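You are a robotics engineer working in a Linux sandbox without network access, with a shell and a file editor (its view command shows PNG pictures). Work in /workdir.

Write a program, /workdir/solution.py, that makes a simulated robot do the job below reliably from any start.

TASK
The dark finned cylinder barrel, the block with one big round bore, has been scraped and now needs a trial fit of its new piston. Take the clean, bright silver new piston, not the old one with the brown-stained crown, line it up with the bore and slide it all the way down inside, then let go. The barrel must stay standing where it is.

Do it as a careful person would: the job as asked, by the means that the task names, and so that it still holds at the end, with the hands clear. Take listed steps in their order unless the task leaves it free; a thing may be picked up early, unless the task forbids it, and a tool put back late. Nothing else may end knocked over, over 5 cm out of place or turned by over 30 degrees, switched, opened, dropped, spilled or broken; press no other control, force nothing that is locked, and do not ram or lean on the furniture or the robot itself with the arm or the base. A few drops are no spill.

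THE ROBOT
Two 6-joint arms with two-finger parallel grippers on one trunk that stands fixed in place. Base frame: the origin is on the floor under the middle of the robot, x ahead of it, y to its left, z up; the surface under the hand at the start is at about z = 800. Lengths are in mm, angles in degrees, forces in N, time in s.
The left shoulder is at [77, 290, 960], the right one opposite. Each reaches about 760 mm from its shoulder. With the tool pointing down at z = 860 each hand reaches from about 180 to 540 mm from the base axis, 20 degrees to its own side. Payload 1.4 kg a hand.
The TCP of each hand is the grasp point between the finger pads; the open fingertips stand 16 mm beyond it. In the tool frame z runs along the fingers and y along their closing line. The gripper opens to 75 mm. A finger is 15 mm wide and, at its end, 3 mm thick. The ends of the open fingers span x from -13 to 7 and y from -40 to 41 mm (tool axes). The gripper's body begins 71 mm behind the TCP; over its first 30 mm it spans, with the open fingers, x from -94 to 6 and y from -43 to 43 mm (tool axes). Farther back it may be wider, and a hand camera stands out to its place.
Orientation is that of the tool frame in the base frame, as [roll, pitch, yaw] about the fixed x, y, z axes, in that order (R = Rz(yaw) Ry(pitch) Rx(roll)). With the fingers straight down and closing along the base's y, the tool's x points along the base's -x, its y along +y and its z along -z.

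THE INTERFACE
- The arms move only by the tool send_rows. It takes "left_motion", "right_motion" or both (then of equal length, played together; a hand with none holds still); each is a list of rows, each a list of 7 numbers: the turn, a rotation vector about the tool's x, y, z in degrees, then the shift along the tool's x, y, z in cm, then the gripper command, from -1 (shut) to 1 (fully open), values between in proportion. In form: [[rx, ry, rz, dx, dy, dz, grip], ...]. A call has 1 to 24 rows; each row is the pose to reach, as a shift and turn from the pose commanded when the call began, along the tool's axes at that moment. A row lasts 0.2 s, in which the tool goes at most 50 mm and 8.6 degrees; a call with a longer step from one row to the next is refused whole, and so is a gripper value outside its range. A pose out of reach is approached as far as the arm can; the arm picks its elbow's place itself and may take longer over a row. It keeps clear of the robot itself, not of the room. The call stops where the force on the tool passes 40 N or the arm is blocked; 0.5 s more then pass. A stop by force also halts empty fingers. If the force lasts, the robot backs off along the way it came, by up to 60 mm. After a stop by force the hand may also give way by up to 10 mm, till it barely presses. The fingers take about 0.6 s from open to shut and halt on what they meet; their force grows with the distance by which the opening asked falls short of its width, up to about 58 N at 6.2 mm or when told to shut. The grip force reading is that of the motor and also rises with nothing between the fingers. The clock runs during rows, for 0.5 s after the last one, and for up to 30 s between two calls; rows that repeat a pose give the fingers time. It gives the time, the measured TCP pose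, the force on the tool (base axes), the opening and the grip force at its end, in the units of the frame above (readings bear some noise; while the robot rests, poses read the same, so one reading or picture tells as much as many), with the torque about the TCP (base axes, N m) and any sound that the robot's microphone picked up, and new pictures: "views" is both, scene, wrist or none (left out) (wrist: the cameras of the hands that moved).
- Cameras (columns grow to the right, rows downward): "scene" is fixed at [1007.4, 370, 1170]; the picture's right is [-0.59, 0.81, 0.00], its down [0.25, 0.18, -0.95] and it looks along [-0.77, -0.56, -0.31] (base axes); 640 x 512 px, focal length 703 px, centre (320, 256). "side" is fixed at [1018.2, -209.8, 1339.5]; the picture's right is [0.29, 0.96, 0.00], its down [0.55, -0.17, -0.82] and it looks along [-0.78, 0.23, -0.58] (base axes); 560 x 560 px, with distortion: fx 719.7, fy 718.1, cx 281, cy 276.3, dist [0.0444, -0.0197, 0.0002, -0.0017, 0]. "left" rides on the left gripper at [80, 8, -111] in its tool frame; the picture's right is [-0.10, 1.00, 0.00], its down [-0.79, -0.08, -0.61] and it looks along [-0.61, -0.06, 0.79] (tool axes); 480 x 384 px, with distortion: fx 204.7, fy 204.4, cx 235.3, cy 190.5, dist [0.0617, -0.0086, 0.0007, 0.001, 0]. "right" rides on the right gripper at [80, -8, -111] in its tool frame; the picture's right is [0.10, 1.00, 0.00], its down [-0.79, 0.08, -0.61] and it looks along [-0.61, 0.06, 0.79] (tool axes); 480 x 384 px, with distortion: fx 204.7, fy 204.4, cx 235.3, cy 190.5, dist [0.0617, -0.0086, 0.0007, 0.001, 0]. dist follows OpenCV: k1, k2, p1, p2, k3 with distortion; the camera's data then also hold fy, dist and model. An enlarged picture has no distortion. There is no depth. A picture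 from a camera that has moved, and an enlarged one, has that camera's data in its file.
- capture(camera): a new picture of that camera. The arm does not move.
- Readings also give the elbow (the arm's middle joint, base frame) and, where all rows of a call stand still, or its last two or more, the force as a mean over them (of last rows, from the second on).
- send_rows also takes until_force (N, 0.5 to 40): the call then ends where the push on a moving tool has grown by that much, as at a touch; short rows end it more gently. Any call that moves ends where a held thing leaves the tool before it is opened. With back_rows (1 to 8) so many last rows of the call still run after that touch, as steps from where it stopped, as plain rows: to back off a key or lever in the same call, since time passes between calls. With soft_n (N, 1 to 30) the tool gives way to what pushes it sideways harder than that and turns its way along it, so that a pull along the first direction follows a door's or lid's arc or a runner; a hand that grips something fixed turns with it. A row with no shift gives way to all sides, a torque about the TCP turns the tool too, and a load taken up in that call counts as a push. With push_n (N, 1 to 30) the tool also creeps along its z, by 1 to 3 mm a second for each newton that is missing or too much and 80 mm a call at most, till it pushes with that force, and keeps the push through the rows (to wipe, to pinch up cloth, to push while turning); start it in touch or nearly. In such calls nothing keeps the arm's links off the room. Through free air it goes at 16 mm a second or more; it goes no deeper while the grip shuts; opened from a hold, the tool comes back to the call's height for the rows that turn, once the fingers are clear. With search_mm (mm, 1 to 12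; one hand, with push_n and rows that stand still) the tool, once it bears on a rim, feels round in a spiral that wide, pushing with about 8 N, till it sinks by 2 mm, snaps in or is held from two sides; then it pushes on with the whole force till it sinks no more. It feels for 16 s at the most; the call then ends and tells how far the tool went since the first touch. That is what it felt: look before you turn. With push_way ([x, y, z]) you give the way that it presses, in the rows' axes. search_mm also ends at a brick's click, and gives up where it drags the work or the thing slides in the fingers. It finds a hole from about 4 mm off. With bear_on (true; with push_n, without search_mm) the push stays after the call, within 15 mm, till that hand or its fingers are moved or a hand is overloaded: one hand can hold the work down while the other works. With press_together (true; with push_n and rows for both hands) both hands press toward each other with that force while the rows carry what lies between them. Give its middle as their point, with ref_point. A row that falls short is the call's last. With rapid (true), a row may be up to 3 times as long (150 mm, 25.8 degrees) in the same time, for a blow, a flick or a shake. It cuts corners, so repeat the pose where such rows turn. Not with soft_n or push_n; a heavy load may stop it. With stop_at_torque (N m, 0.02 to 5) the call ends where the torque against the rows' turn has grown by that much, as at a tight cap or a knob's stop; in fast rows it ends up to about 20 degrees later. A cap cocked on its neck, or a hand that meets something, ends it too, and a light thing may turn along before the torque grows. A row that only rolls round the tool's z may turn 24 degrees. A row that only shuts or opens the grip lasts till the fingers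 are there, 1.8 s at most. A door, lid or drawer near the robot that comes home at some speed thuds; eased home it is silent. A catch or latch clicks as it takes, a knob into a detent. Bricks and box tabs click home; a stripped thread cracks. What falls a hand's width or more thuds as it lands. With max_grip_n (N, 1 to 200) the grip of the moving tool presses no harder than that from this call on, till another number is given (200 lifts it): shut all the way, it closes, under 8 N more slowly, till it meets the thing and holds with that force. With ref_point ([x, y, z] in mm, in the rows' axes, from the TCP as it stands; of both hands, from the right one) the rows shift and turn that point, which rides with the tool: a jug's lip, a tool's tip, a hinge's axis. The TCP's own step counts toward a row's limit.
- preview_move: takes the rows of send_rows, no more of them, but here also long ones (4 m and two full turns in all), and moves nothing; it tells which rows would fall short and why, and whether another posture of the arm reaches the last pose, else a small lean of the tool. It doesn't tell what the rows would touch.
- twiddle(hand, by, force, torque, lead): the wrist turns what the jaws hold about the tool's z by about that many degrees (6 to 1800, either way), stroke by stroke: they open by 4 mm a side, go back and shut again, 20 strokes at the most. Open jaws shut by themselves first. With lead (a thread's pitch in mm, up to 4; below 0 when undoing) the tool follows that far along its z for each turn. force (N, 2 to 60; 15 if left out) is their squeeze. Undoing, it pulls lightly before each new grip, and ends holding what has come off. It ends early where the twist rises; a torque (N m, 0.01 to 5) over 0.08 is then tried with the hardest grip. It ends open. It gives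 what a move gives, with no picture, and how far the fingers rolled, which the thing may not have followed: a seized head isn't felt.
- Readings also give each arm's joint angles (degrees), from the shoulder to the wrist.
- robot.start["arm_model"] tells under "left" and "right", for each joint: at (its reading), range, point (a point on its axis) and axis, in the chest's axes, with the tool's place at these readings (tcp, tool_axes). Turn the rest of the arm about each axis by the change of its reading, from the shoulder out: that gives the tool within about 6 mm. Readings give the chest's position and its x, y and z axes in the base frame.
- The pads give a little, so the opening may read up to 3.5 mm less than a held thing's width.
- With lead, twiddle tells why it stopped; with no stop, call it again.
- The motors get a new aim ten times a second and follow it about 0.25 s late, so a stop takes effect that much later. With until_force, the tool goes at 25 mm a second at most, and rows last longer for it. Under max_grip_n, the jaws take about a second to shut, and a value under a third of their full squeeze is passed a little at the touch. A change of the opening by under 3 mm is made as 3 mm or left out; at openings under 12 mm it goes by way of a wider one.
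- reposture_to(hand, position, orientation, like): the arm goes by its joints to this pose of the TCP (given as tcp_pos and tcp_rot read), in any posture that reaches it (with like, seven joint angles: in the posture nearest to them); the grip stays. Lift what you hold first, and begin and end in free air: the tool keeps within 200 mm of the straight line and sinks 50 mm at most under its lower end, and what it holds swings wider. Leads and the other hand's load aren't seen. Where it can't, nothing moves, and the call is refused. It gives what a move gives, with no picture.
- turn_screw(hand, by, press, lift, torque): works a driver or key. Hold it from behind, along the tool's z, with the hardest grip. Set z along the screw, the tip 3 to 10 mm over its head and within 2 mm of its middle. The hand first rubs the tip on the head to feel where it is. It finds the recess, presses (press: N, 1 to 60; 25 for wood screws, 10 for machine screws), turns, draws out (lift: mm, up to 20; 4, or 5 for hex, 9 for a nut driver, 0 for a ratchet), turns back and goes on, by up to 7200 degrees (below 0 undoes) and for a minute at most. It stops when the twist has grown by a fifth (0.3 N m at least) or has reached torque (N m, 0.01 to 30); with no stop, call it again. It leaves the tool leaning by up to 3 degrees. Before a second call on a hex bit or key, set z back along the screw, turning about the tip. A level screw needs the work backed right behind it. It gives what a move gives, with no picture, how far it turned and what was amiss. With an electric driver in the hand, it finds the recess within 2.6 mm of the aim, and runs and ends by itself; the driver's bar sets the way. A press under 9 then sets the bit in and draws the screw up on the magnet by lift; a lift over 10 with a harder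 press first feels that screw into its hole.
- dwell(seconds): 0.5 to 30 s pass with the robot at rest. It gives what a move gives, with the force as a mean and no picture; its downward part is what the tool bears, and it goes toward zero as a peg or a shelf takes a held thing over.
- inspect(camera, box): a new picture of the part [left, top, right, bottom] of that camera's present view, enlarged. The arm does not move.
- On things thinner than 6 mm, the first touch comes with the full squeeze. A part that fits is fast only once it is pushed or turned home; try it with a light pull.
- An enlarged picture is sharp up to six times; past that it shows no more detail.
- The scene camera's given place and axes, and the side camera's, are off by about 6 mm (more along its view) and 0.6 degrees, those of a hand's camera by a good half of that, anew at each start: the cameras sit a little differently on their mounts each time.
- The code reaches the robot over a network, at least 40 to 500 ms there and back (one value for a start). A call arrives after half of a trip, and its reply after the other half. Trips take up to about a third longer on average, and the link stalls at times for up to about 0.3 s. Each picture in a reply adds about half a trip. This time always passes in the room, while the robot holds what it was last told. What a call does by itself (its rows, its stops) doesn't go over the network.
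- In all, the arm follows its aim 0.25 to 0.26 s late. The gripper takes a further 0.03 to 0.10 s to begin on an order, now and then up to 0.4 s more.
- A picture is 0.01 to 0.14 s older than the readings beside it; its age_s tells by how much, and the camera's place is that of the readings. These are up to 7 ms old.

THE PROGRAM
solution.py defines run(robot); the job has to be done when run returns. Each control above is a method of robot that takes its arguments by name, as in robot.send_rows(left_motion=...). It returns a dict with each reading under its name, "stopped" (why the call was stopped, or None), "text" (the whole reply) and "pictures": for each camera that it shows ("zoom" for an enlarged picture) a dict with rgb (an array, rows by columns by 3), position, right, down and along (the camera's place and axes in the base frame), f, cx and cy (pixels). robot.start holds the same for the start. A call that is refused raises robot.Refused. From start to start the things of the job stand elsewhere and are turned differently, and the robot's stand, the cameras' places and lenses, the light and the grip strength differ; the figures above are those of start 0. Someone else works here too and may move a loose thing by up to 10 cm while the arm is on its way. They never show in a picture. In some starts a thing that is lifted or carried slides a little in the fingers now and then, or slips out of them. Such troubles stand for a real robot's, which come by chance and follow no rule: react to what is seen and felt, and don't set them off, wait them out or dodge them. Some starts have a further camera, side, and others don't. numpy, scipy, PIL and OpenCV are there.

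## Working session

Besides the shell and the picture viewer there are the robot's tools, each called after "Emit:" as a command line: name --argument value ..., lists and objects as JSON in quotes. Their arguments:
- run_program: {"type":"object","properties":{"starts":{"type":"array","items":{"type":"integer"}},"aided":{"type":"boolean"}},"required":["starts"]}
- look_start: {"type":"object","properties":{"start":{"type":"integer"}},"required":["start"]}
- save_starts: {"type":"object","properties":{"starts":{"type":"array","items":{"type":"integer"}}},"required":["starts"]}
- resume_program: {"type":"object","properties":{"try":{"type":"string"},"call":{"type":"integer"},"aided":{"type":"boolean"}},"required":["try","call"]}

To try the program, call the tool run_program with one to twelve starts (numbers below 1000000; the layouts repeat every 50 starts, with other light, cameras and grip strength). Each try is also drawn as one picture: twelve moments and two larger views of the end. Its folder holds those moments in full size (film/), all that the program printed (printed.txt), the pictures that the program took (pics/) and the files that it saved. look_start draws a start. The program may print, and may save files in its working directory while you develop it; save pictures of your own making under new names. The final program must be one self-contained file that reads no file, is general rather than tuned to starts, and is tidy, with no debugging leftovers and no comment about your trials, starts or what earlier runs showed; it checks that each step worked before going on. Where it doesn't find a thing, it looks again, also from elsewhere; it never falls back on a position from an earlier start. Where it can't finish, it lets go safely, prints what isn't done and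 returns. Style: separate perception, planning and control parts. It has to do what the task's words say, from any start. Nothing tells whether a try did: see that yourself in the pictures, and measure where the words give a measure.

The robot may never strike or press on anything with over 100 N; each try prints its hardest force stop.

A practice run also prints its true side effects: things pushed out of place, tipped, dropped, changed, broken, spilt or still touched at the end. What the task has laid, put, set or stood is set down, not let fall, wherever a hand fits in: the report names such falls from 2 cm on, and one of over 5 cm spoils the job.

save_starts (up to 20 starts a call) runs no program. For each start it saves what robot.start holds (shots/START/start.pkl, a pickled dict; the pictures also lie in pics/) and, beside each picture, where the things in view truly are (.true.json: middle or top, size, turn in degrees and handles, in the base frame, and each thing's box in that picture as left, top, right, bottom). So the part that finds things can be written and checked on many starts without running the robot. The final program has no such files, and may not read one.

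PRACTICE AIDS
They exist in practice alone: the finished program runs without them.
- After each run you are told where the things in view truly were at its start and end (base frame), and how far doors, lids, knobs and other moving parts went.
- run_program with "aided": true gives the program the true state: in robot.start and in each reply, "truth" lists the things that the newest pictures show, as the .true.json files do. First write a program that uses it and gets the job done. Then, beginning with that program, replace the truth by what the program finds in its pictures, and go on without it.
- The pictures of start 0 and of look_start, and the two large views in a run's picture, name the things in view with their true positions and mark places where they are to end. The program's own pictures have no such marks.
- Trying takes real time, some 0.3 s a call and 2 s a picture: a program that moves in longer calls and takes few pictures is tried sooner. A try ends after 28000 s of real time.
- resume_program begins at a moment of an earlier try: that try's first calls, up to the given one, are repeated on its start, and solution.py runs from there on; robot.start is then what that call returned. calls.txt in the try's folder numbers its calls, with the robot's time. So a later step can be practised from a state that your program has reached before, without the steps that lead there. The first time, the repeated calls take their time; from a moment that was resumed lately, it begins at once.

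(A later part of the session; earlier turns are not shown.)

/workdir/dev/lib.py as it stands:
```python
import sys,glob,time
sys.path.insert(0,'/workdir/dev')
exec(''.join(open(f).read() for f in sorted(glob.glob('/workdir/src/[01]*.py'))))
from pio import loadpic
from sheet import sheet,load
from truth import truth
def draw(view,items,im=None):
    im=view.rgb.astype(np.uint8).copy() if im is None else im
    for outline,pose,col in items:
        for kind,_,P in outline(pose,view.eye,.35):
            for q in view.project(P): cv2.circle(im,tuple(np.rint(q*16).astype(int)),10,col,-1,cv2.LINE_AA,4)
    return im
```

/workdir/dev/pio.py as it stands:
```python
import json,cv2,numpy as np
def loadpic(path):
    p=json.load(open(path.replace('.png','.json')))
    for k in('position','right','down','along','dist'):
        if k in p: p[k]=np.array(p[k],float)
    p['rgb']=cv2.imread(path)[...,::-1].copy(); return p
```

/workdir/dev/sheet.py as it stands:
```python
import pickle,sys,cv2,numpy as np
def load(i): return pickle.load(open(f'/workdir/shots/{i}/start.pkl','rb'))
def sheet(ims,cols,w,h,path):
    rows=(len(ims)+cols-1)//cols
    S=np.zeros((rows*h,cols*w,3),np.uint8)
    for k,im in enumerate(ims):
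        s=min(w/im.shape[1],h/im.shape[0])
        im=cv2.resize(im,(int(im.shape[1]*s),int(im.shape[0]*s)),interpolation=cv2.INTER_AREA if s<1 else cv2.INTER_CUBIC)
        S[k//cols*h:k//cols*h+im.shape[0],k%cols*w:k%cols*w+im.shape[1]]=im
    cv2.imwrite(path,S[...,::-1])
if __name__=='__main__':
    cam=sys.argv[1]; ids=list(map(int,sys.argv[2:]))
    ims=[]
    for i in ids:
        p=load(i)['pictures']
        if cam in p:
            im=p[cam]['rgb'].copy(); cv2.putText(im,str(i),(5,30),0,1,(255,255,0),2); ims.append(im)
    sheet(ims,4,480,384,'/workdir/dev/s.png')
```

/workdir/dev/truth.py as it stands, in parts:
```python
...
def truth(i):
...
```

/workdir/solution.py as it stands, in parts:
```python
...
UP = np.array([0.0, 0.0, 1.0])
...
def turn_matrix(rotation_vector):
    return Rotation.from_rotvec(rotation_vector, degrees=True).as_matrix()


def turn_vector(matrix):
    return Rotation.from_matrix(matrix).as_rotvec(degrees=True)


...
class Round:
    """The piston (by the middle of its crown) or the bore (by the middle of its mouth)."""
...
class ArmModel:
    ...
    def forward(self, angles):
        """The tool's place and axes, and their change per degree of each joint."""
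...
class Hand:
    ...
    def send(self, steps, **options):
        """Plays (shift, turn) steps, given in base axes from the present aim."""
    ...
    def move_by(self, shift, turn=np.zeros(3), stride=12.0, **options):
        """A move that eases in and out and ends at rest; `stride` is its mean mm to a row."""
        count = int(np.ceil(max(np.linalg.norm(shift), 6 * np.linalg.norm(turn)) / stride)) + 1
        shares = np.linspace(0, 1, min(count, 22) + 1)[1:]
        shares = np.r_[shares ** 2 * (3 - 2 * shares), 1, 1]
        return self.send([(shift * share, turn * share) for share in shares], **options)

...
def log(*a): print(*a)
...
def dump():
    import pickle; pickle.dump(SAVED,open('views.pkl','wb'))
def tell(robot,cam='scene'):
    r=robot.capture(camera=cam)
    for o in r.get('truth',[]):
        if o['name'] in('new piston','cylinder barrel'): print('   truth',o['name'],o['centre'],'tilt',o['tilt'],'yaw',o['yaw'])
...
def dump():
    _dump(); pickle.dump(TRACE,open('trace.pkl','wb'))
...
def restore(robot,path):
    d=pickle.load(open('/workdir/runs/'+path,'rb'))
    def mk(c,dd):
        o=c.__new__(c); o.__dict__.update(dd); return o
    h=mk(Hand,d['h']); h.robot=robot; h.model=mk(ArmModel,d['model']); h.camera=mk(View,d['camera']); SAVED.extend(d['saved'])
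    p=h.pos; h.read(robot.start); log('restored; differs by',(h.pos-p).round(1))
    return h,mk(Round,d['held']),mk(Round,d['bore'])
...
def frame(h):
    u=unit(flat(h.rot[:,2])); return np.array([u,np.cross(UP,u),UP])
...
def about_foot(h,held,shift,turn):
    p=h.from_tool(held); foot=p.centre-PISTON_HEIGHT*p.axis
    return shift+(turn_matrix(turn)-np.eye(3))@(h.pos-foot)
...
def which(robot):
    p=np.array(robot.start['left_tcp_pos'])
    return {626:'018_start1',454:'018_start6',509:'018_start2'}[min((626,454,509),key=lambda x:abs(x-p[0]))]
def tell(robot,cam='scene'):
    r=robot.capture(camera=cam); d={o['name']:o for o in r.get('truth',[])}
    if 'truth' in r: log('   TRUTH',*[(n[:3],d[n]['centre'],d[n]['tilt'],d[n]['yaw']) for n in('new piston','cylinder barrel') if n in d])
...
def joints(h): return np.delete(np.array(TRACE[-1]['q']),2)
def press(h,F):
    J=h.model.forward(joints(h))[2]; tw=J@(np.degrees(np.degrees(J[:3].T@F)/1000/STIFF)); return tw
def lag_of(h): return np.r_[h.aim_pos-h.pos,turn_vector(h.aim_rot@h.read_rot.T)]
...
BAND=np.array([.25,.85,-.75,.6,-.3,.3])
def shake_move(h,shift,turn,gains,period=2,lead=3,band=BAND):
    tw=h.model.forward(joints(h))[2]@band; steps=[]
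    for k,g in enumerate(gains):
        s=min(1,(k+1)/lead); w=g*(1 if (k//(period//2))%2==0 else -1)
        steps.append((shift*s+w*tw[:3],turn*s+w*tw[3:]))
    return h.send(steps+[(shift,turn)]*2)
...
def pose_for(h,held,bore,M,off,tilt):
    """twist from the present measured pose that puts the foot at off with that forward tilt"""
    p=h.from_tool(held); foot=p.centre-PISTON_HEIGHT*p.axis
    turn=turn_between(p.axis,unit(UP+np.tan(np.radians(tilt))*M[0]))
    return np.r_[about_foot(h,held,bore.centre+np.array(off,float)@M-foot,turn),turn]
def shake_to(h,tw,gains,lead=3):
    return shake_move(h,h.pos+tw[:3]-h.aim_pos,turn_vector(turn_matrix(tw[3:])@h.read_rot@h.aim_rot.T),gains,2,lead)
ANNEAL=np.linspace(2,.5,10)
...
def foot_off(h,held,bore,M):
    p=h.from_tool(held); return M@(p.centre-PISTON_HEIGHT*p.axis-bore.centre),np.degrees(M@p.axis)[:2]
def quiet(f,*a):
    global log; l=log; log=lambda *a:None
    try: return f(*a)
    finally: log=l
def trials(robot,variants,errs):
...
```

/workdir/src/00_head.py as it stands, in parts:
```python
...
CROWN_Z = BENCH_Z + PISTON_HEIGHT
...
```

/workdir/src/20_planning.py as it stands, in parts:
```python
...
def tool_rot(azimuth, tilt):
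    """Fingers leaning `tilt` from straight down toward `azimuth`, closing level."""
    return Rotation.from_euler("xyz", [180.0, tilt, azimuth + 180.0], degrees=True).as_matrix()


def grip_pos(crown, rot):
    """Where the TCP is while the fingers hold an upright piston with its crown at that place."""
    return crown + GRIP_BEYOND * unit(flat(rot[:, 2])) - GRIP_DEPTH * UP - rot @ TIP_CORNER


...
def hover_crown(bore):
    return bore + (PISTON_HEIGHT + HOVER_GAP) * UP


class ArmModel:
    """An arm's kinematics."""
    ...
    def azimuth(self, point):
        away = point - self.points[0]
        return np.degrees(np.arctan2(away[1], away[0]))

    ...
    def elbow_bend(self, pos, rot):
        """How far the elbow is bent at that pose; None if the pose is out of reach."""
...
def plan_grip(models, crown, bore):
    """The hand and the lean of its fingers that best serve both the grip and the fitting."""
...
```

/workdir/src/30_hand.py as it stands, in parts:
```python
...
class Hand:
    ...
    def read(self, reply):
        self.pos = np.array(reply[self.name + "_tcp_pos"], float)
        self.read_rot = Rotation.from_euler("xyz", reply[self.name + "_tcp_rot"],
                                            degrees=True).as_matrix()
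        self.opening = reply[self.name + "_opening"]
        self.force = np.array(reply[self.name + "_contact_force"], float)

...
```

```bash
cd /workdir && cat dev/e7.py dev/m17.py; cat dev/m11.py; cat dev/m16.py; cat dev/vv.py
```

```text
def which(robot):
    p=np.array(robot.start['left_tcp_pos'])
    return {626:'018_start1',454:'018_start6',509:'018_start2'}[min((626,454,509),key=lambda x:abs(x-p[0]))]
def tell(robot,cam='scene'):
    r=robot.capture(camera=cam); d={o['name']:o for o in r.get('truth',[])}
    if 'truth' in r: log('   TRUTH',*[(n[:3],d[n]['centre'],d[n]['tilt'],d[n]['yaw']) for n in('new piston','cylinder barrel') if n in d])
def look(h,held,bore,tag):
    g=h.from_tool(held); v=h.close_up(g.centre-20*UP,85); pis=find_piston(v,g,6,3); keep(tag,v,piston=pis,bore=bore)
    held=h.to_tool(pis); M=frame(h); off=M@(pis.centre-PISTON_HEIGHT*pis.axis-bore.centre)
    log(tag,'SEEN off',off.round(1),'tilt',np.degrees(M@pis.axis)[:2].round(1),f'q {pis.quality:.2f} held',held.centre.round(1),np.degrees(held.axis[:2]).round(1)); return held

STIFF=np.array([80,80,80,10,10,10.])
def joints(h): return np.delete(np.array(TRACE[-1]['q']),2)
def press(h,F):
    J=h.model.forward(joints(h))[2]; tw=J@(np.degrees(np.degrees(J[:3].T@F)/1000/STIFF)); return tw
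def lag_of(h): return np.r_[h.aim_pos-h.pos,turn_vector(h.aim_rot@h.read_rot.T)]
def aim_rel(h,tw,stride=4,**o):
    """aim = present measured pose + tw"""
    return h.move_by(h.pos+tw[:3]-h.aim_pos,turn_vector(turn_matrix(tw[3:])@h.read_rot@h.aim_rot.T),stride=stride,**o)
def finish(robot,h,bore):
    r=h.set_opening(57); log('opened',r['t'],[l for l in r['text'].split('\n') if not l.startswith(('left','right','chest','t:'))]); tell(robot); robot.dwell(seconds=2); tell(robot)
    h.move_by(70*UP); tell(robot); fixed_views(robot,bore,'end'); keep('end',h.picture())
BAND=np.array([.25,.85,-.75,.6,-.3,.3])
def shake_move(h,shift,turn,gains,period=2,lead=3,band=BAND):
    tw=h.model.forward(joints(h))[2]@band; steps=[]
    for k,g in enumerate(gains):
        s=min(1,(k+1)/lead); w=g*(1 if (k//(period//2))%2==0 else -1)
        steps.append((shift*s+w*tw[:3],turn*s+w*tw[3:]))
    return h.send(steps+[(shift,turn)]*2)
def jerr(h):
    J=h.model.forward(joints(h))[2]; return np.linalg.solve(J,lag_of(h))
def pose_for(h,held,bore,M,off,tilt):
    """twist from the present measured pose that puts the foot at off with that forward tilt"""
    p=h.from_tool(held); foot=p.centre-PISTON_HEIGHT*p.axis
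    turn=turn_between(p.axis,unit(UP+np.tan(np.radians(tilt))*M[0]))
    return np.r_[about_foot(h,held,bore.centre+np.array(off,float)@M-foot,turn),turn]
def shake_to(h,tw,gains,lead=3):
    return shake_move(h,h.pos+tw[:3]-h.aim_pos,turn_vector(turn_matrix(tw[3:])@h.read_rot@h.aim_rot.T),gains,2,lead)
ANNEAL=np.linspace(2,.5,10)
def hover(h,held,bore,M,target,tilt,lag,tol,tries):
    for k in range(tries):
        shake_to(h,pose_for(h,held,bore,M,target,tilt)+lag,ANNEAL); lag=(lag+lag_of(h))/2 if tol<1 else lag_of(h)
        held,b,pis,off=watch(h,held,bore,'hover')
        if b.quality>FAIR_FIT: bore=Round(b.centre,UP)
        if np.linalg.norm((off-target)[:2])<tol and abs(off[2]-target[2])<3: break
    return held,bore,lag
def foot_off(h,held,bore,M):
    p=h.from_tool(held); return M@(p.centre-PISTON_HEIGHT*p.axis-bore.centre),np.degrees(M@p.axis)[:2]
def quiet(f,*a):
    global log; l=log; log=lambda *a:None
    try: return f(*a)
    finally: log=l
def trials(robot,variants,errs):
    h,held,bore=restore(robot,which(robot)+'/ck_a.pkl'); M=frame(h); Z=np.zeros(3)
    h.move_by(Z); shake_move(h,Z,Z,ANNEAL); lag=lag_of(h)
    held,bore,pis,off=quiet(measure,h,held,bore); held,bore,lag=quiet(hover,h,held,bore,M,[-2,0,15],3,lag,1.5,1)
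    for name,seq in variants.items():
      for e in errs:
        held,bore,lag=quiet(hover,h,held,bore,M,[-2,0,8],seq[0][1],lag,.99,1); out=''; b=Round(bore.centre+np.r_[e,0]@M,UP)
        for u,tilt,F,n,g in seq:
            shake_to(h,pose_for(h,held,b,M,[u,0,0],tilt)+lag+press(h,-F*UP),np.r_[np.full(n,g),.7*g,.45*g],max(3,n-2)); off,t=foot_off(h,held,bore,M)
            out+=f' | {off[0]:.1f} {off[1]:.1f} {off[2]:.1f} t{t[0]:.1f}'
            if off[2]<-2.3 or off[0]>2: break
        if off[0]<=2:
            shake_to(h,pose_for(h,held,b,M,[off[0],off[1],off[2]],0)+lag+press(h,-1*UP),np.r_[np.full(6,g),.7*g,.45*g],4); off,t=foot_off(h,held,bore,M)
            out+=f' || {off[0]:.1f} {off[1]:.1f} {off[2]:.1f} t{t[0]:.1f}'
        log(name,e,'IN ' if off[2]<-3.5 else 'OUT',out,'held',held.centre.round(1),np.degrees(held.axis[0]).round(1))
        shake_to(h,pose_for(h,held,bore,M,[off[0],off[1],10],min(t[0],1))+lag,np.r_[np.full(8,1.5),1,.7],6)
    tell(robot)
def run(robot):
  try:
    trials(robot,{'C':[(-2,3.2,1.3,5,1.3)]+[(u,t,1.8,5,1.3) for u,t in((.5,3),(2,2.6),(3.5,2.2),(5,1.8),(6.5,1.4))]},[(0,0),(1,0),(-1,0),(0,1.2),(0,-1.2),(.8,1),(0,2)])
  finally: dump()
def run(robot):
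  try:
    h,held,bore=upto_hover(robot)
    held,bore,pis,off=measure(h,held,bore,30,4)
    held,bore,pis,off=goto(h,held,bore,[0,0,22],0,2,3)
    held,bore,pis,off=measure(h,held,bore); checkpoint('a',h,held,bore); cross_check(robot,h,bore,pis)
    held,bore,pis,off=goto(h,held,bore,[0,0,10],0,.8,4); checkpoint('c',h,held,bore); cross_check(robot,h,bore,pis); tell(robot)
  except SystemExit: log('gave up')
  finally: dump()
def run(robot):
  try:
    h,held,bore=restore(robot,which(robot)+'/ck_a.pkl'); M=frame(h); Z=np.zeros(3); T=3.5
    shake_move(h,Z,Z,ANNEAL) if TRACE or h.move_by(Z) else 0; lag=lag_of(h)
    held,bore,pis,off=measure(h,held,bore)
    held,bore,lag=hover(h,held,bore,M,[-2,0,15],T,lag,1.5,2)
    held,bore,lag=hover(h,held,bore,M,[-2,0,7],T,lag,.8,4); checkpoint('c',h,held,bore); log('lag',M@lag[:3],M@lag[3:])
    G=np.r_[np.full(6,1.5),1.1,.7]; GL=np.r_[np.full(10,1.5),1.1,.7]
    shake_to(h,pose_for(h,held,bore,M,[-2,0,0],T)+lag+press(h,-1*UP),G); off=state(h,held,bore,'land')
    shake_to(h,pose_for(h,held,bore,M,[1,0,0],T)+lag+press(h,-1*UP),GL,8); off=state(h,held,bore,'scrub')
    shake_to(h,pose_for(h,held,bore,M,[1,0,-1],0)+lag+press(h,-1*UP),GL,8); off=state(h,held,bore,'right')
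    held=look(h,held,bore,'down'); tell(robot); checkpoint('d',h,held,bore); at=off.copy()
    for k in range(8):
        if off[2]<-12 or off[2]>-2: break
        shake_to(h,pose_for(h,held,bore,M,[at[0],at[1],off[2]],0)+lag+press(h,-1*UP),G); off=state(h,held,bore,'in')
    held=look(h,held,bore,'in'); tell(robot)
    if off[2]<-3: r=h.set_opening(57); h.move_by(50*UP); tell(robot)
  except SystemExit: log('gave up')
  finally: dump()
# vv.py run tagprefix [cols]: overlay saved fits
exec(open('/workdir/dev/lib.py').read())
import pickle
def mkview(s):
    v=View.__new__(View); v.rgb=s['rgb'].astype(np.float32); v.eye=s['eye']; v.axes=s['axes']; v.focal=s['focal']; v.middle=s['middle']; v.lens=s['lens']; v.size=np.array(v.rgb.shape[1::-1]); return v
def views(run): return pickle.load(open(glob.glob(f'/workdir/runs/{run}*')[0]+'/views.pkl','rb'))
if __name__=='__main__':
    ims=[]
    for k,s in enumerate(views(sys.argv[1])):
        if not any(s['tag'].startswith(t) for t in sys.argv[2].split(',')): continue
        v=mkview(s); items=[]
        if s.get('piston') is not None: items.append((piston_outline,Round(*s['piston']),(255,0,0)))
        if s.get('bore') is not None: items.append((bore_outline,Round(*s['bore']),(0,255,0)))
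        im=draw(v,items); cv2.putText(im,f"{k} {s['tag']}",(5,18),0,.6,(255,255,0),1); ims.append(im)
        print(k,s['tag'],v.eye.round(1),[(n,s[n][0].round(1),np.degrees(s[n][1][:2]).round(1),round(s[n][2],2)) for n in('piston','bore') if s.get(n) is not None])
    if len(sys.argv)>4: ims=ims[slice(*map(int,sys.argv[4].split(':')))]
    sheet(ims[:12],int(sys.argv[3]) if len(sys.argv)>3 else 3,480,384,'/workdir/dev/s.png')
```

```bash
cd /workdir && cat > dev/m18.py <<'EOF'
def run(robot):
  try:
    trials(robot,{'D':[(-2,3.2,1.3,5,1.3),(1,2.8,1.8,5,1.3),(3,2.2,2,5,1.2),(4.5,1.4,2,5,1.1),(4.5,.6,2,5,1.1),(4.5,-.2,2,5,1.1),(4.5,-1,2,5,1.1)]},[(0,0),(1,0),(-1,0),(0,1.2),(0,-1.2),(.8,1),(0,2)])
  finally: dump()
EOF
cat src/*.py dev/e[4-7].py dev/m18.py > solution.py; ls runs | tail -8; cat runs/018_start2/calls.txt | tail -12
```

```text
025_start1
026_start2
027_start2
028_start6
029_start2
030_start2
031_start6
032_start1
26 51.6 s inspect
27 52.2 s inspect
28 52.8 s inspect
29 53.3 s inspect
30 53.9 s inspect
31 56.2 s send_rows
32 56.4 s inspect
33 58.5 s send_rows
34 58.7 s inspect
35 59.3 s inspect
36 59.8 s inspect
37 60.3 s capture
```

Emit:
resume_program --try "018_start2" --call 25 --aided true

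```text
start 2: the program ran to its end; ended at 221 s after 71 calls; force stops 0; side effects: new piston is still touched; picture: runs/033_start2/film.png
truly, at the start (base frame, mm): new piston middle [427.0, 57.0, 820.0], turned -120.0 degrees; dowel pin middle [494.0, 156.0, 888.0], turned -157.0 degrees; dowel pin middle [524.0, 220.0, 888.0], turned -157.0 degrees; cylinder barrel middle [511.0, 178.0, 844.0], turned -157.0 degrees; air filter box middle [684.0, 388.0, 843.0], turned -90.0 degrees
truly, at the end (base frame, mm): new piston middle [511.0, 192.0, 920.0], turned -102.0 degrees; cylinder bore top [508.0, 189.0, 800.0], turned -126.0 degrees; dowel pin middle [523.0, 222.0, 888.0], turned -156.0 degrees; dowel pin middle [494.0, 156.0, 888.0], turned -156.0 degrees; cylinder barrel middle [510.0, 179.0, 844.0], turned -156.0 degrees; air filter box middle [684.0, 388.0, 843.0], turned -90.0 degrees; petrol bottle middle [782.0, -21.0, 843.0], turned 149.0 degrees; bottle cap middle [847.0, 88.0, 843.0], turned 149.0 degrees; pliers middle [870.0, 270.0, 808.0], turned 38.0 degrees; pipe-handled hammer middle [796.0, 455.0, 813.0], turned -96.0 degrees
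restored; differs by [-0.5  0.   0.2]
D (0, 0) OUT  | -2.3 0.1 -0.1 t3.3 | -1.0 0.1 -0.6 t3.1 | -0.3 -0.3 -0.6 t3.2 | -0.3 -0.7 -0.6 t2.2 | -0.3 -0.3 -0.5 t1.8 | -0.0 0.0 -0.7 t0.7 | -0.3 -0.7 -0.7 t-0.1 || -0.5 -1.1 -0.5 t-0.1 held [-3.1  0.1  4.4] -41.6
D (1, 0) IN   | -0.6 0.8 -0.3 t3.1 | -0.3 0.7 -0.6 t3.4 | -0.3 -0.3 -0.5 t2.9 | -0.2 -0.0 -0.6 t2.4 | 0.1 0.5 -0.6 t1.5 | -0.3 0.1 -6.8 t1.2 || -0.7 0.7 -8.5 t0.4 held [-3.1  0.1  4.4] -41.8
D (-1, 0) IN   | -3.5 0.2 -0.3 t3.3 | -3.2 0.1 -0.4 t3.3 | -2.1 -0.6 -0.6 t2.8 | -0.7 -0.6 -0.5 t2.1 | -0.7 -0.1 -5.3 t1.7 || -0.8 0.1 -8.2 t-0.1 held [-3.1  0.1  4.4] -41.8
D (0, 1.2) OUT  | -2.4 2.1 0.2 t3.2 | -1.8 0.5 0.2 t3.1 | -1.5 0.7 -0.1 t3.1 | -1.1 1.4 -0.6 t2.3 | -0.7 1.0 -0.7 t1.7 | -0.6 1.0 -0.7 t0.8 | -0.2 0.9 -0.7 t-0.1 || 0.1 1.7 -0.5 t-0.2 held [-3.1  0.   4.4] -41.8
D (0, -1.2) IN   | -3.5 0.1 -0.4 t3.5 | -0.7 -0.3 -0.8 t3.1 | -0.5 0.3 -3.9 t3.0 || -0.6 0.0 -6.6 t0.3 held [-3.1  0.1  4.4] -41.9
D (0.8, 1) IN   | -2.0 0.4 -0.4 t3.4 | -0.7 -0.5 -3.7 t3.5 || -0.9 0.1 -7.0 t0.3 held [-3.1  0.   4.5] -41.9
D (0, 2) OUT  | -2.2 1.6 0.3 t3.4 | -2.0 1.4 -0.0 t3.1 | -1.4 1.3 -0.1 t2.9 | -1.1 1.2 -0.3 t2.4 | -0.9 0.9 -0.4 t1.6 | -0.9 0.8 -0.7 t0.6 | 1.0 1.2 -0.5 t-0.5 || 0.9 2.5 -0.1 t-0.3 held [-3.1  0.   4.5] -41.9
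   TRUTH ('new', [511.0, 192.0, 920.0], 1, -102.0) ('cyl', [510.0, 179.0, 844.0], 0, -156.0)
```

```bash
cd /workdir && cat > dev/e8.py <<'EOF'
def shake_to2(h,held,tw,gains,lead,twist=0,sway=0,M=None):
    shift=h.pos+tw[:3]-h.aim_pos; turn=turn_vector(turn_matrix(tw[3:])@h.read_rot@h.aim_rot.T)
    b=h.model.forward(joints(h))[2]@BAND; steps=[]; n=len(gains)
    for k,g in enumerate(gains):
        s=min(1,(k+1)/lead); w=g*(-1)**k; ph=np.sin(2*np.pi*(k+1)/(n+1))
        t=twist*ph*UP
        steps.append((shift*s+w*b[:3]+about_foot(h,held,sway*ph*M[1],t),turn*s+w*b[3:]+t))
    return h.send(steps+[(shift,turn)]*2)
def trials(robot,variants,errs):
    h,held,bore=restore(robot,which(robot)+'/ck_a.pkl'); M=frame(h); Z=np.zeros(3)
    h.move_by(Z); shake_move(h,Z,Z,ANNEAL); lag=lag_of(h)
    held,bore,pis,off=quiet(measure,h,held,bore); held,bore,lag=quiet(hover,h,held,bore,M,[-2,0,15],3,lag,1.5,1)
    for name,seq in variants.items():
      for e in errs:
        held,bore,lag=quiet(hover,h,held,bore,M,[-2,0,8],seq[0][1],lag,.99,1); out=''; b=Round(bore.centre+np.r_[e,0]@M,UP)
        for u,tilt,F,n,g,twist,sway in seq:
            shake_to2(h,held,pose_for(h,held,b,M,[u,0,0],tilt)+lag+press(h,-F*UP),np.r_[np.full(n,g),.7*g,.45*g],3,twist,sway,M); off,t=foot_off(h,held,bore,M)
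            out+=f' | {off[0]:.1f} {off[1]:.1f} {off[2]:.1f} t{t[0]:.1f}/{t[1]:.1f}'
            if off[2]<-2.3 or off[0]>2: break
        if off[0]<=2:
            shake_to(h,pose_for(h,held,b,M,[off[0],off[1],off[2]],0)+lag+press(h,-1*UP),np.r_[np.full(6,g),.7*g,.45*g],4); off,t=foot_off(h,held,bore,M)
            out+=f' || {off[0]:.1f} {off[1]:.1f} {off[2]:.1f} t{t[0]:.1f}'
        log(name,e,'IN ' if off[2]<-3.5 else 'OUT',out,'held',held.centre.round(1),np.degrees(held.axis[0]).round(1))
        shake_to(h,pose_for(h,held,bore,M,[off[0],off[1],10],min(t[0],1))+lag,np.r_[np.full(8,1.5),1,.7],6)
      tell(robot)
EOF
cat > dev/m19.py <<'EOF'
def run(robot):
  try:
    V={}
    for name,tw,sw in(('sway',0,2.5),('twist',4,0)):
        V[name]=[(-2,3.2,1.3,5,1.3,0,0),(1,2.6,1.8,12,1.2,tw,sw),(2.5,2,2,12,1.2,-tw,-sw),(3,1.4,2,12,1.1,tw,sw),(3,.8,2,12,1.1,-tw,-sw)]
    trials(robot,V,[(0,0),(-1,0),(0,1.2),(0,-1.2),(0,2)])
  finally: dump()
EOF
cat src/*.py dev/e[4-8].py dev/m19.py > solution.py
```

```text
(no output)
```

Emit:
resume_program --try "018_start2" --call 25 --aided true

```text
start 2: the program ran to its end; ended at 269 s after 79 calls; force stops 0; side effects: new piston is still touched; picture: runs/034_start2/film.png
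truly, at the start (base frame, mm): new piston middle [427.0, 57.0, 820.0], turned -120.0 degrees; dowel pin middle [494.0, 156.0, 888.0], turned -157.0 degrees; dowel pin middle [524.0, 220.0, 888.0], turned -157.0 degrees; cylinder barrel middle [511.0, 178.0, 844.0], turned -157.0 degrees; air filter box middle [684.0, 388.0, 843.0], turned -90.0 degrees
truly, at the end (base frame, mm): new piston middle [510.0, 190.0, 918.0], turned -104.0 degrees; cylinder bore top [509.0, 188.0, 800.0], turned -127.0 degrees; dowel pin middle [524.0, 221.0, 888.0], turned -157.0 degrees; dowel pin middle [494.0, 156.0, 888.0], turned -157.0 degrees; cylinder barrel middle [511.0, 178.0, 844.0], turned -157.0 degrees; air filter box middle [684.0, 388.0, 843.0], turned -90.0 degrees; petrol bottle middle [782.0, -21.0, 843.0], turned 149.0 degrees; bottle cap middle [847.0, 88.0, 843.0], turned 149.0 degrees; pliers middle [870.0, 270.0, 808.0], turned 38.0 degrees; pipe-handled hammer middle [796.0, 455.0, 813.0], turned -96.0 degrees
restored; differs by [-0.5  0.   0.2]
sway (0, 0) OUT  | -2.5 0.1 0.1 t3.0/0.1 | -1.3 -0.3 -0.5 t3.1/-0.1 | -0.3 -0.2 -0.5 t2.8/0.2 | -0.3 -1.0 -0.7 t2.1/-0.2 | -0.4 -0.8 -0.5 t1.5/-0.1 || -0.4 -0.3 -0.3 t-0.0 held [-3.1  0.   4.4] -41.7
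sway (-1, 0) IN   | -4.1 -0.4 -0.4 t3.7/0.1 | -0.8 -0.4 -1.1 t2.8/-0.3 | -0.5 -1.2 -4.2 t2.8/0.3 || -0.7 -0.9 -7.4 t0.4 held [-3.1  0.   4.5] -41.7
sway (0, 1.2) OUT  | -2.8 0.7 -0.1 t3.3/-0.0 | -1.8 0.4 -0.6 t3.0/0.1 | -0.5 -0.4 -0.6 t2.4/0.3 | -0.1 0.1 -0.7 t2.0/0.2 | -0.0 -0.2 -0.5 t1.4/0.1 || -0.1 0.0 -0.5 t0.0 held [-3.   0.1  4.3] -41.7
sway (0, -1.2) IN   | -3.7 -1.5 -0.1 t3.6/-0.1 | -0.4 -0.8 -2.7 t3.1/-0.3 || -0.3 -1.1 -6.5 t0.1 held [-3.1  0.1  4.4] -41.8
sway (0, 2) IN   | -2.8 1.3 -0.5 t3.2/0.1 | -1.6 0.8 -0.8 t3.1/-0.1 | -0.6 -0.9 -3.3 t2.7/0.5 || -0.6 -0.0 -6.9 t0.1 held [-3.   0.1  4.3] -41.7
   TRUTH ('new', [510.0, 188.0, 916.0], 0, -103.0) ('cyl', [511.0, 178.0, 844.0], 0, -157.0)
twist (0, 0) IN   | -3.1 1.0 -0.4 t3.5/0.1 | -0.3 -0.5 -0.8 t2.7/0.2 | -0.8 0.9 -5.2 t3.0/0.4 || -0.7 0.5 -8.0 t0.2 held [-3.   0.1  4.3] -41.7
twist (-1, 0) IN   | -3.9 0.2 -0.4 t3.5/0.0 | -1.4 -0.8 -0.5 t2.8/0.0 | -0.6 0.4 -4.9 t2.8/0.4 || -0.6 -0.5 -7.1 t0.1 held [-3.1  0.1  4.3] -41.7
twist (0, 1.2) IN   | -3.8 0.3 -0.6 t3.7/0.2 | -1.1 -0.4 -0.7 t2.9/0.6 | -0.6 0.4 -5.6 t3.1/0.2 || -0.6 0.9 -8.3 t0.3 held [-3.   0.1  4.4] -41.8
twist (0, -1.2) IN   | -4.8 -0.3 0.1 t3.8/-0.0 | -0.7 -1.4 -0.9 t3.0/0.3 | -0.6 -0.1 -5.6 t3.0/0.2 || -0.8 -1.2 -8.0 t0.2 held [-3.   0.1  4.3] -41.7
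twist (0, 2) IN   | -3.1 1.8 -0.1 t3.5/0.2 | -0.7 -0.2 -4.6 t3.3/0.5 || -0.8 0.8 -7.7 t0.2 held [-3.   0.1  4.3] -41.7
   TRUTH ('new', [510.0, 190.0, 918.0], 0, -104.0) ('cyl', [511.0, 178.0, 844.0], 0, -157.0)
```

```bash
cd /workdir && cat > dev/m19.py <<'EOF'
def run(robot):
  try:
    V={}
    for name,tw,sw in(('twist',4,0),):
        V[name]=[(-2,3.2,1.3,5,1.3,0,0),(1,2.6,1.8,12,1.2,tw,sw),(2.5,2.2,2,12,1.2,-tw,-sw),(3,2,2,12,1.1,tw,sw),(3,1.5,2,12,1.1,-tw,-sw)]
    trials(robot,V,[(0,0),(-1,0),(1,0),(0,1.2),(0,-1.2),(0,2),(1,-2),(2,0),(-2,0)])
  finally: dump()
EOF
cat src/*.py dev/e[4-8].py dev/m19.py > solution.py
```

```text
(no output)
```

Emit:
resume_program --try "018_start6" --call 31 --aided true

```text
start 6: the program ran to its end; ended at 233 s after 70 calls; force stops 0; side effects: new piston is still touched; picture: runs/035_start6/film.png
truly, at the start (base frame, mm): new piston middle [414.0, -158.0, 820.0], turned 162.0 degrees; cylinder bore top [454.0, 41.0, 800.0], turned -12.0 degrees; dowel pin middle [418.0, 41.0, 888.0], turned -42.0 degrees; cylinder barrel middle [462.0, 47.0, 844.0], turned -42.0 degrees; dowel pin middle [490.0, 41.0, 888.0], turned -42.0 degrees; air filter box middle [684.0, 288.0, 843.0], turned -90.0 degrees
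truly, at the end (base frame, mm): new piston middle [452.0, 41.0, 915.0], turned -177.0 degrees; cylinder bore top [454.0, 41.0, 800.0], turned -10.0 degrees; dowel pin middle [418.0, 40.0, 888.0], turned -40.0 degrees; dowel pin middle [489.0, 42.0, 888.0], turned -40.0 degrees; cylinder barrel middle [461.0, 47.0, 844.0], turned -40.0 degrees; air filter box middle [684.0, 288.0, 843.0], turned -90.0 degrees; petrol bottle middle [782.0, -121.0, 843.0], turned 149.0 degrees; bottle cap middle [847.0, -12.0, 843.0], turned 149.0 degrees
restored; differs by [ 0.2  0.2 -0.7]
twist (0, 0) IN   | -3.4 0.6 -0.7 t3.5/0.0 | -0.8 0.5 -1.1 t2.8/0.3 | -0.6 1.0 -3.4 t2.8/-0.1 || -1.0 0.8 -5.3 t0.1 held [-10.1  -0.1   5. ] -40.5
twist (-1, 0) IN   | -4.4 -0.3 -1.2 t3.6/0.1 | -1.3 -0.4 -1.0 t2.9/0.3 | -0.9 0.8 -2.1 t2.9/0.1 | -0.7 -0.9 -3.7 t2.5/0.5 || -1.0 -1.1 -6.2 t0.1 held [-10.1  -0.    5. ] -40.4
twist (1, 0) IN   | -2.8 0.3 -1.1 t3.6/-0.0 | -0.5 -0.5 -2.1 t3.1/0.2 | -0.4 0.3 -4.7 t3.3/0.0 || -0.8 0.2 -6.6 t0.2 held [-10.1  -0.    5.1] -40.5
twist (0, 1.2) IN   | -4.2 1.3 -1.1 t3.4/0.1 | -1.1 -0.6 -1.5 t2.9/0.2 | -0.7 1.1 -4.3 t3.2/0.2 || -1.0 1.6 -6.2 t0.2 held [-10.1  -0.1   5.1] -40.7
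twist (0, -1.2) IN   | -5.0 -0.4 -1.0 t3.7/0.1 | -0.5 -0.3 -1.9 t2.8/0.2 | -0.7 0.5 -4.4 t2.8/0.2 || -1.2 0.2 -6.2 t0.1 held [-10.2  -0.1   5.1] -40.7
twist (0, 2) IN   | -3.7 2.0 -1.0 t3.6/0.1 | -1.3 0.0 -1.9 t2.9/0.6 | -0.7 1.3 -3.9 t2.9/0.3 || -0.8 1.9 -5.7 t0.2 held [-10.2  -0.1   5.1] -40.7
twist (1, -2) IN   | -2.6 -0.4 -1.0 t3.8/-0.2 | -0.2 -0.4 -1.8 t3.2/-0.2 | -0.1 0.2 -3.5 t3.2/-0.3 || -0.7 -0.4 -4.9 t0.3 held [-10.2  -0.1   5.1] -40.7
twist (2, 0) IN   | -2.8 0.0 -0.8 t3.7/0.2 | -0.6 -0.2 -3.1 t3.2/0.2 || -0.7 0.7 -4.7 t0.6 held [-10.2  -0.1   5.1] -40.7
twist (-2, 0) IN   | -5.4 1.4 -0.9 t3.5/-0.1 | -1.6 -0.1 -1.1 t2.5/0.2 | -0.8 1.0 -2.2 t2.8/0.0 | -0.8 -0.5 -3.6 t2.3/0.4 || -1.1 -0.8 -4.9 t-0.5 held [-10.2  -0.    5.1] -40.9
   TRUTH ('new', [452.0, 41.0, 915.0], 0, -177.0) ('cyl', [461.0, 47.0, 844.0], 0, -40.0)
```

Emit:
resume_program --try "018_start1" --call 26 --aided true

```text
start 1: the program ran to its end; ended at 217 s after 59 calls; force stops 0; side effects: new piston is still touched; picture: runs/036_start1/film.png
truly, at the start (base frame, mm): new piston middle [494.0, -30.0, 820.0], turned -72.0 degrees; cylinder bore top [626.0, 151.0, 800.0], turned -119.0 degrees; dowel pin middle [616.0, 117.0, 888.0], turned -149.0 degrees; dowel pin middle [636.0, 185.0, 888.0], turned -148.0 degrees; cylinder barrel middle [629.0, 142.0, 844.0], turned -149.0 degrees; air filter box middle [734.0, 338.0, 843.0], turned -90.0 degrees
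truly, at the end (base frame, mm): new piston middle [612.0, 158.0, 916.0], turned -51.0 degrees; cylinder bore top [614.0, 156.0, 800.0], turned -114.0 degrees; dowel pin middle [621.0, 191.0, 888.0], turned -144.0 degrees; dowel pin middle [606.0, 121.0, 888.0], turned -144.0 degrees; cylinder barrel middle [618.0, 147.0, 844.0], turned -144.0 degrees; air filter box middle [734.0, 338.0, 843.0], turned -90.0 degrees; pressure plate middle [684.0, 445.0, 812.0], turned -90.0 degrees; bottle cap middle [897.0, 38.0, 843.0], turned 149.0 degrees; pliers middle [920.0, 220.0, 808.0], turned 38.0 degrees; petrol bottle middle [832.0, -71.0, 843.0], turned 149.0 degrees; pipe-handled hammer middle [846.0, 405.0, 813.0], turned -96.0 degrees; large spanner middle [650.0, 525.0, 804.0], turned 144.0 degrees
restored; differs by [-0.3  0.1 -0.2]
twist (0, 0) IN   | -3.3 -0.9 -0.5 t3.9/-0.1 | -0.9 -1.6 -3.7 t3.1/0.2 || -1.0 -1.5 -10.3 t0.5 held [-4.2 -0.   5. ] -44.3
twist (-1, 0) IN   | -8.3 0.0 -7.2 t4.6/0.3 || -8.6 -0.2 -7.6 t0.1 held [-3.4  0.3  3.8] -43.7
twist (1, 0) OUT  | 1.3 -0.6 0.8 t2.8/-0.3 | 1.4 -0.5 0.3 t2.7/0.2 | 3.4 0.5 0.1 t2.1/-0.5 held [-4.2 -0.   4.8] -43.6
twist (0, 1.2) IN   | -2.7 1.8 -0.4 t3.4/-0.2 | -1.2 -1.6 -3.4 t3.1/0.3 || -1.1 -0.5 -8.6 t0.6 held [-4.1 -0.   4.7] -43.4
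twist (0, -1.2) IN   | -0.9 -0.8 -0.4 t3.0/-0.1 | -0.9 -1.8 -5.0 t3.3/0.2 || -1.3 -2.3 -9.3 t0.2 held [-4.2 -0.   4.8] -43.4
twist (0, 2) IN   | -2.3 0.9 -0.5 t3.4/-0.1 | -0.7 -0.6 -4.3 t3.3/0.5 || -1.0 0.2 -9.5 t0.6 held [-4.2 -0.   4.8] -43.4
twist (1, -2) OUT  | 0.1 -0.2 0.2 t2.8/-0.1 | 4.6 -2.1 -0.0 t2.4/0.4 held [-4.2 -0.   4.8] -43.4
twist (2, 0) IN   | -2.8 0.4 -0.4 t3.8/-0.0 | -0.6 -0.4 -5.4 t3.9/0.2 || -0.9 0.1 -10.2 t0.8 held [-4.1 -0.   4.7] -42.9
twist (-2, 0) IN   | -3.9 0.4 -0.6 t3.1/-0.1 | -1.5 -1.5 -1.2 t2.8/0.4 | -1.3 0.6 -7.4 t2.9/-0.1 || -1.4 0.5 -11.9 t0.0 held [-4.1 -0.   4.7] -43.0
   TRUTH ('new', [612.0, 158.0, 916.0], 0, -51.0) ('cyl', [618.0, 147.0, 844.0], 0, -144.0)
```

```bash
cd /workdir && cat dev/lib.py dev/truth.py; ls shots/0 shots/0/pics; cat dev/t12.py | head -50; cat dev/t13.py | head -40
```

```text
import sys,glob,time
sys.path.insert(0,'/workdir/dev')
exec(''.join(open(f).read() for f in sorted(glob.glob('/workdir/src/[01]*.py'))))
from pio import loadpic
from sheet import sheet,load
from truth import truth
def draw(view,items,im=None):
    im=view.rgb.astype(np.uint8).copy() if im is None else im
    for outline,pose,col in items:
        for kind,_,P in outline(pose,view.eye,.35):
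            for q in view.project(P): cv2.circle(im,tuple(np.rint(q*16).astype(int)),10,col,-1,cv2.LINE_AA,4)
    return im
import json,glob,pickle,numpy as np
def truth(i):
    d={}
    for f in sorted(glob.glob(f'/workdir/shots/{i}/pics/*.true.json')):
        for o in json.load(open(f))['things']:
            d.setdefault(o['name'],[])
            oo={k:v for k,v in o.items() if k!='box'}
            if oo not in d[o['name']]: d[o['name']].append(oo)
    pins=np.array([p['centre'] for p in d['dowel pin']])
    d['bore']=pins.mean(0); d['piston']=np.array(d['new piston'][0]['centre']); d['piston'][2]=839
    return d
if __name__=='__main__':
  for i in range(60):
    d=truth(i); s=pickle.load(open(f'/workdir/shots/{i}/start.pkl','rb'))
    P=d['piston'];B=d['bore']
    def r(p,sy): return int(np.hypot(p[0]-60,p[1]-sy))
    print(i,P[:2],B[:2],'L',r(P,300),r(B,300),'R',r(P,-300),r(B,-300),'d',int(np.hypot(*(P-B)[:2])),list(s['pictures']),[k for k in d if k not in('new piston','dowel pin','cylinder barrel','bore','piston','air filter box','cylinder bore')], d['new piston'][0]['size'],d['new piston'][0]['tilt'],d['cylinder barrel'][0]['foot_top_z'])
shots/0:
pics
start.pkl

shots/0/pics:
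000_left.json
000_left.png
000_left.true.json
000_right.json
000_right.png
000_right.true.json
000_scene.json
000_scene.png
000_scene.true.json
000_side.json
000_side.png
000_side.true.json
exec(open('/workdir/dev/vv.py').read().split("if __name__")[0])
np.set_printoptions(linewidth=200,suppress=True,precision=3)
def make(Rc,H,N,R=24.7):
    def outline(piston,eye,density):
        def arc(start, end, depth, radius=R):
            return piston.points(eye, np.linspace(start, end, max(3, int(abs(end - start) * 24.7 * density))), depth, radius)
        limb = np.arccos(R / np.maximum(piston.facing(eye)[2], 26.0))[..., None]
        flank = np.linspace(5.0, 31, max(3, int(36 * density)))
        c=[("edge", 1.0, piston.points(eye, side * limb, flank, R)) for side in (-1, 1)]
        c.append(("edge", 1.0, arc(-1.3, 1.3, 0.0, Rc)))
        if outline.top: c.append(("edge", 1.0, arc(1.5, 2 * np.pi - 1.5, 0.0, Rc)))
        return c+[("edge", 0.5, arc(-1.25, 1.25, d)) for d in (N,H)]
    return outline
data=[]
for f in sorted(glob.glob('/workdir/runs/*/views.pkl')):
    for s in pickle.load(open(f,'rb')):
        if s.get('piston') is not None and s['piston'][2]>.55 and s['tag'] in('approach','held','fit','hover'): data.append((mkview(s),Round(*s['piston'])))
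data=data[::2]; print(len(data))
def score(x):
    q=[]
    for v,p in data:
        o=make(*x); o.top=unit(v.eye-p.centre)@p.axis>.2
        q.append(fit(v,o,p,reaches=(1.4,1,.7,.5,.4,.4)).quality)
    return np.mean(q)
x=np.array([24.4,37.5,31.5]); best=score(x); print('old',score([24.6,38,32]),x,best)
for st in(.2,.1):
  for rep in range(2):
    for i in range(3):
        for sg in(-1,1):
            while True:
                y=x.copy(); y[i]+=sg*st; s=score(y)
                if s>best: best,x=s,y; print(x,best,flush=True)
                else: break
exec(open('/workdir/dev/vv.py').read().split("if __name__")[0])
np.set_printoptions(linewidth=200,suppress=True,precision=2)
def norings(p,eye,d): return [c for c in piston_outline(p,eye,d) if c[0]!='line']
out=[]
for f in sorted(glob.glob('/workdir/runs/*/views.pkl')):
    for s in pickle.load(open(f,'rb')):
        if s.get('piston') is not None and s['piston'][2]>.55:
            v=mkview(s); p=fit(v,norings,Round(*s['piston']),reaches=(1.4,1,.7,.5,.4,.4))
            dep=np.linspace(1,15,57); ang=np.linspace(-1.25,1.25,80)
            P=np.stack([p.points(v.eye,ang,d,24.7) for d in dep]); g=sample(v.rgb.mean(2),v.project(P))
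            prof=g.mean(1); prof=prof/np.median(prof)
            r=[dep[(dep>a)&(dep<b)][np.argmin(prof[(dep>a)&(dep<b)])] for a,b in((3,6),(6,9.5),(9.5,13))]
            out.append((s['tag'][:8],round(unit(v.eye-p.centre)@p.axis,1),*r))
import collections
d=collections.defaultdict(list)
for o in out: d[o[1]].append(o[2:])
for k in sorted(d): print(k,len(d[k]),np.median(d[k],0),np.std(d[k],0))
```

```bash
cd /workdir && cat > dev/t14.py <<'EOF'
exec(open('/workdir/dev/lib.py').read()); exec(open('/workdir/src/20_planning.py').read())
import pickle
for i in range(50):
    d=truth(i); s=pickle.load(open(f'/workdir/shots/{i}/start.pkl','rb'))
    P=d['piston'].astype(float);B=d['bore'].astype(float); P[2]=CROWN_Z
    M={n:ArmModel(s,n) for n in('left','right')}
    t=time.time(); p=plan_grip(M,P,B); t=time.time()-t
    if p is None: print(i,P,B,None); continue
    m=M[p.hand]
    print(i,P[:2],B[:2].round(),p.hand,p.tilt,'swing',round(p.azimuth-m.azimuth(P)),'cost',round(p.cost,1),'bend grip',round(m.elbow_bend(grip_pos(P,p.rot),p.rot)),'bore',round(m.elbow_bend(grip_pos(hover_crown(B),tool_rot(m.azimuth(B),p.tilt-3)),tool_rot(m.azimuth(B),p.tilt-3)) or 0),'side' in s['pictures'],round(t,1))
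EOF
python3 dev/t14.py
```

```text
0 [ 606. -123.] [534.  37.] right 50.0 swing 0 cost 7.0 bend grip 93 bore 73 True 0.6
1 [494. -30.] [626. 151.] left 52.0 swing 0 cost 7.5 bend grip 105 bore 75 True 0.1
2 [427.  57.] [509. 188.] left 46.0 swing 0 cost 1.0 bend grip 127 bore 105 True 0.1
3 [467. -11.] [494. 133.] left 46.0 swing 36 cost 12.8 bend grip 98 bore 104 True 0.1
4 [ 640. -231.  838.] [648.  72. 888.] None
5 [716. -42.] [528. 100.] right 62.0 swing 0 cost 27.1 bend grip 54 bore 81 True 1.5
6 [ 414. -158.] [454.  41.] left 46.0 swing 0 cost 0.0 bend grip 86 bore 102 True 0.0
7 [436. -34.] [520. 140.] left 46.0 swing 0 cost 0.0 bend grip 110 bore 98 True 0.1
8 [ 586. -103.] [564.  21.] right 54.0 swing 12 cost 15.6 bend grip 101 bore 74 True 0.3
9 [ 535. -186.] [560. 136.] left 60.0 swing 0 cost 16.5 bend grip 65 bore 107 True 0.4
10 [506. -49.] [620.  31.] left 58.0 swing 0 cost 15.1 bend grip 105 bore 72 True 0.1
11 [ 616. -231.] [503.  92.] right 52.0 swing 0 cost 8.9 bend grip 100 bore 73 True 1.1
12 [ 593. -129.] [578. 100.] left 60.0 swing 0 cost 17.9 bend grip 63 bore 99 True 0.4
13 [ 475. -213.] [539.   5.] right 48.0 swing 0 cost 4.1 bend grip 134 bore 74 True 0.2
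14 [490. -33.] [499.  90.] right 52.0 swing 0 cost 8.1 bend grip 117 bore 75 True 0.2
15 [ 529. -110.] [600. 158.] left 48.0 swing 0 cost 3.0 bend grip 71 bore 78 True 0.2
16 [539. -99.] [557. 138.] left 46.0 swing 0 cost 1.6 bend grip 67 bore 87 True 0.1
17 [445. -14.] [589.  51.] left 52.0 swing 0 cost 7.5 bend grip 119 bore 76 True 0.1
18 [483. -91.] [626. 132.] left 52.0 swing 0 cost 8.7 bend grip 95 bore 73 True 0.1
19 [ 621. -102.] [597. 129.] left 62.0 swing 0 cost 19.9 bend grip 63 bore 99 True 0.5
20 [ 486. -184.] [444.  38.] right 46.0 swing 0 cost 0.0 bend grip 127 bore 91 True 0.1
21 [477.  21.] [633. -53.] right 60.0 swing 0 cost 15.7 bend grip 119 bore 75 True 0.1
22 [ 533. -137.] [625.  42.] left 58.0 swing 0 cost 15.2 bend grip 78 bore 72 True 0.1
23 [ 608. -133.] [544. 208.] left 62.0 swing 0 cost 23.3 bend grip 58 bore 118 True 0.6
24 [719. -67. 838.] [643.  74. 888.] None
25 [718. -50.] [490. 130.] right 62.0 swing 0 cost 26.5 bend grip 54 bore 84 True 1.4
26 [684. -51.] [630.  56.] right 62.0 swing 12 cost 61.2 bend grip 70 bore 55 True 0.8
27 [ 500. -109.] [610.  54.] left 56.0 swing 0 cost 11.2 bend grip 92 bore 76 True 0.1
28 [ 649. -181.] [557.  53.] right 56.0 swing 0 cost 12.6 bend grip 92 bore 73 True 1.0
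29 [ 587. -107.] [637. 110.] left 58.0 swing 0 cost 13.7 bend grip 68 bore 78 True 0.4
30 [ 557. -222.] [637. -37.] right 62.0 swing 0 cost 18.0 bend grip 127 bore 74 True 0.3
31 [653.  30.] [549. 187.] left 52.0 swing 12 cost 15.6 bend grip 63 bore 103 True 0.2
32 [ 582. -247.] [534.  64.] right 54.0 swing 0 cost 10.1 bend grip 113 bore 74 True 1.2
33 [721.  -1.] [608. 184.] left 62.0 swing 0 cost 53.3 bend grip 36 bore 100 True 1.3
34 [410. -75.] [583.  34.] left 52.0 swing 0 cost 7.9 bend grip 115 bore 75 True 0.1
35 [562. -47.] [482. 164.] left 46.0 swing 0 cost 0.1 bend grip 73 bore 110 True 0.1
36 [471.   4.] [506. 235.] left 46.0 swing 0 cost 0.0 bend grip 109 bore 108 True 0.1
37 [ 566. -132.] [494.  96.] right 52.0 swing 0 cost 8.0 bend grip 109 bore 74 True 0.2
38 [639. -96.] [464. 128.] right 52.0 swing 0 cost 8.2 bend grip 81 bore 74 True 0.6
39 [620. -40.] [491. 210.] left 52.0 swing 0 cost 9.6 bend grip 63 bore 118 True 0.3
40 [ 499. -163.] [512. 103.] left 48.0 swing 0 cost 5.1 bend grip 64 bore 99 True 0.1
41 [431. -32.] [503. 190.] left 46.0 swing 0 cost 0.0 bend grip 112 bore 106 True 0.2
42 [618. -30.] [491. 111.] right 54.0 swing 0 cost 9.7 bend grip 82 bore 75 True 0.3
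43 [ 460. -110.] [490.  76.] left 46.0 swing 0 cost 0.0 bend grip 88 bore 99 True 0.1
44 [ 538. -140.] [501.  64.] right 48.0 swing 0 cost 4.9 bend grip 112 bore 73 True 0.1
45 [ 447. -108.] [586.  39.] left 52.0 swing 0 cost 7.9 bend grip 100 bore 75 True 0.1
46 [587.   7.] [676. 156.] left 62.0 swing 0 cost 17.6 bend grip 98 bore 75 True 0.3
47 [555.  70.] [492. 226.] left 46.0 swing 24 cost 9.6 bend grip 93 bore 111 True 0.1
48 [569. -91.] [626.  30.] left 60.0 swing 24 cost 24.5 bend grip 75 bore 73 True 0.2
49 [ 491. -167.] [515.  48.] left 48.0 swing 0 cost 4.5 bend grip 65 bore 91 True 0.0
```

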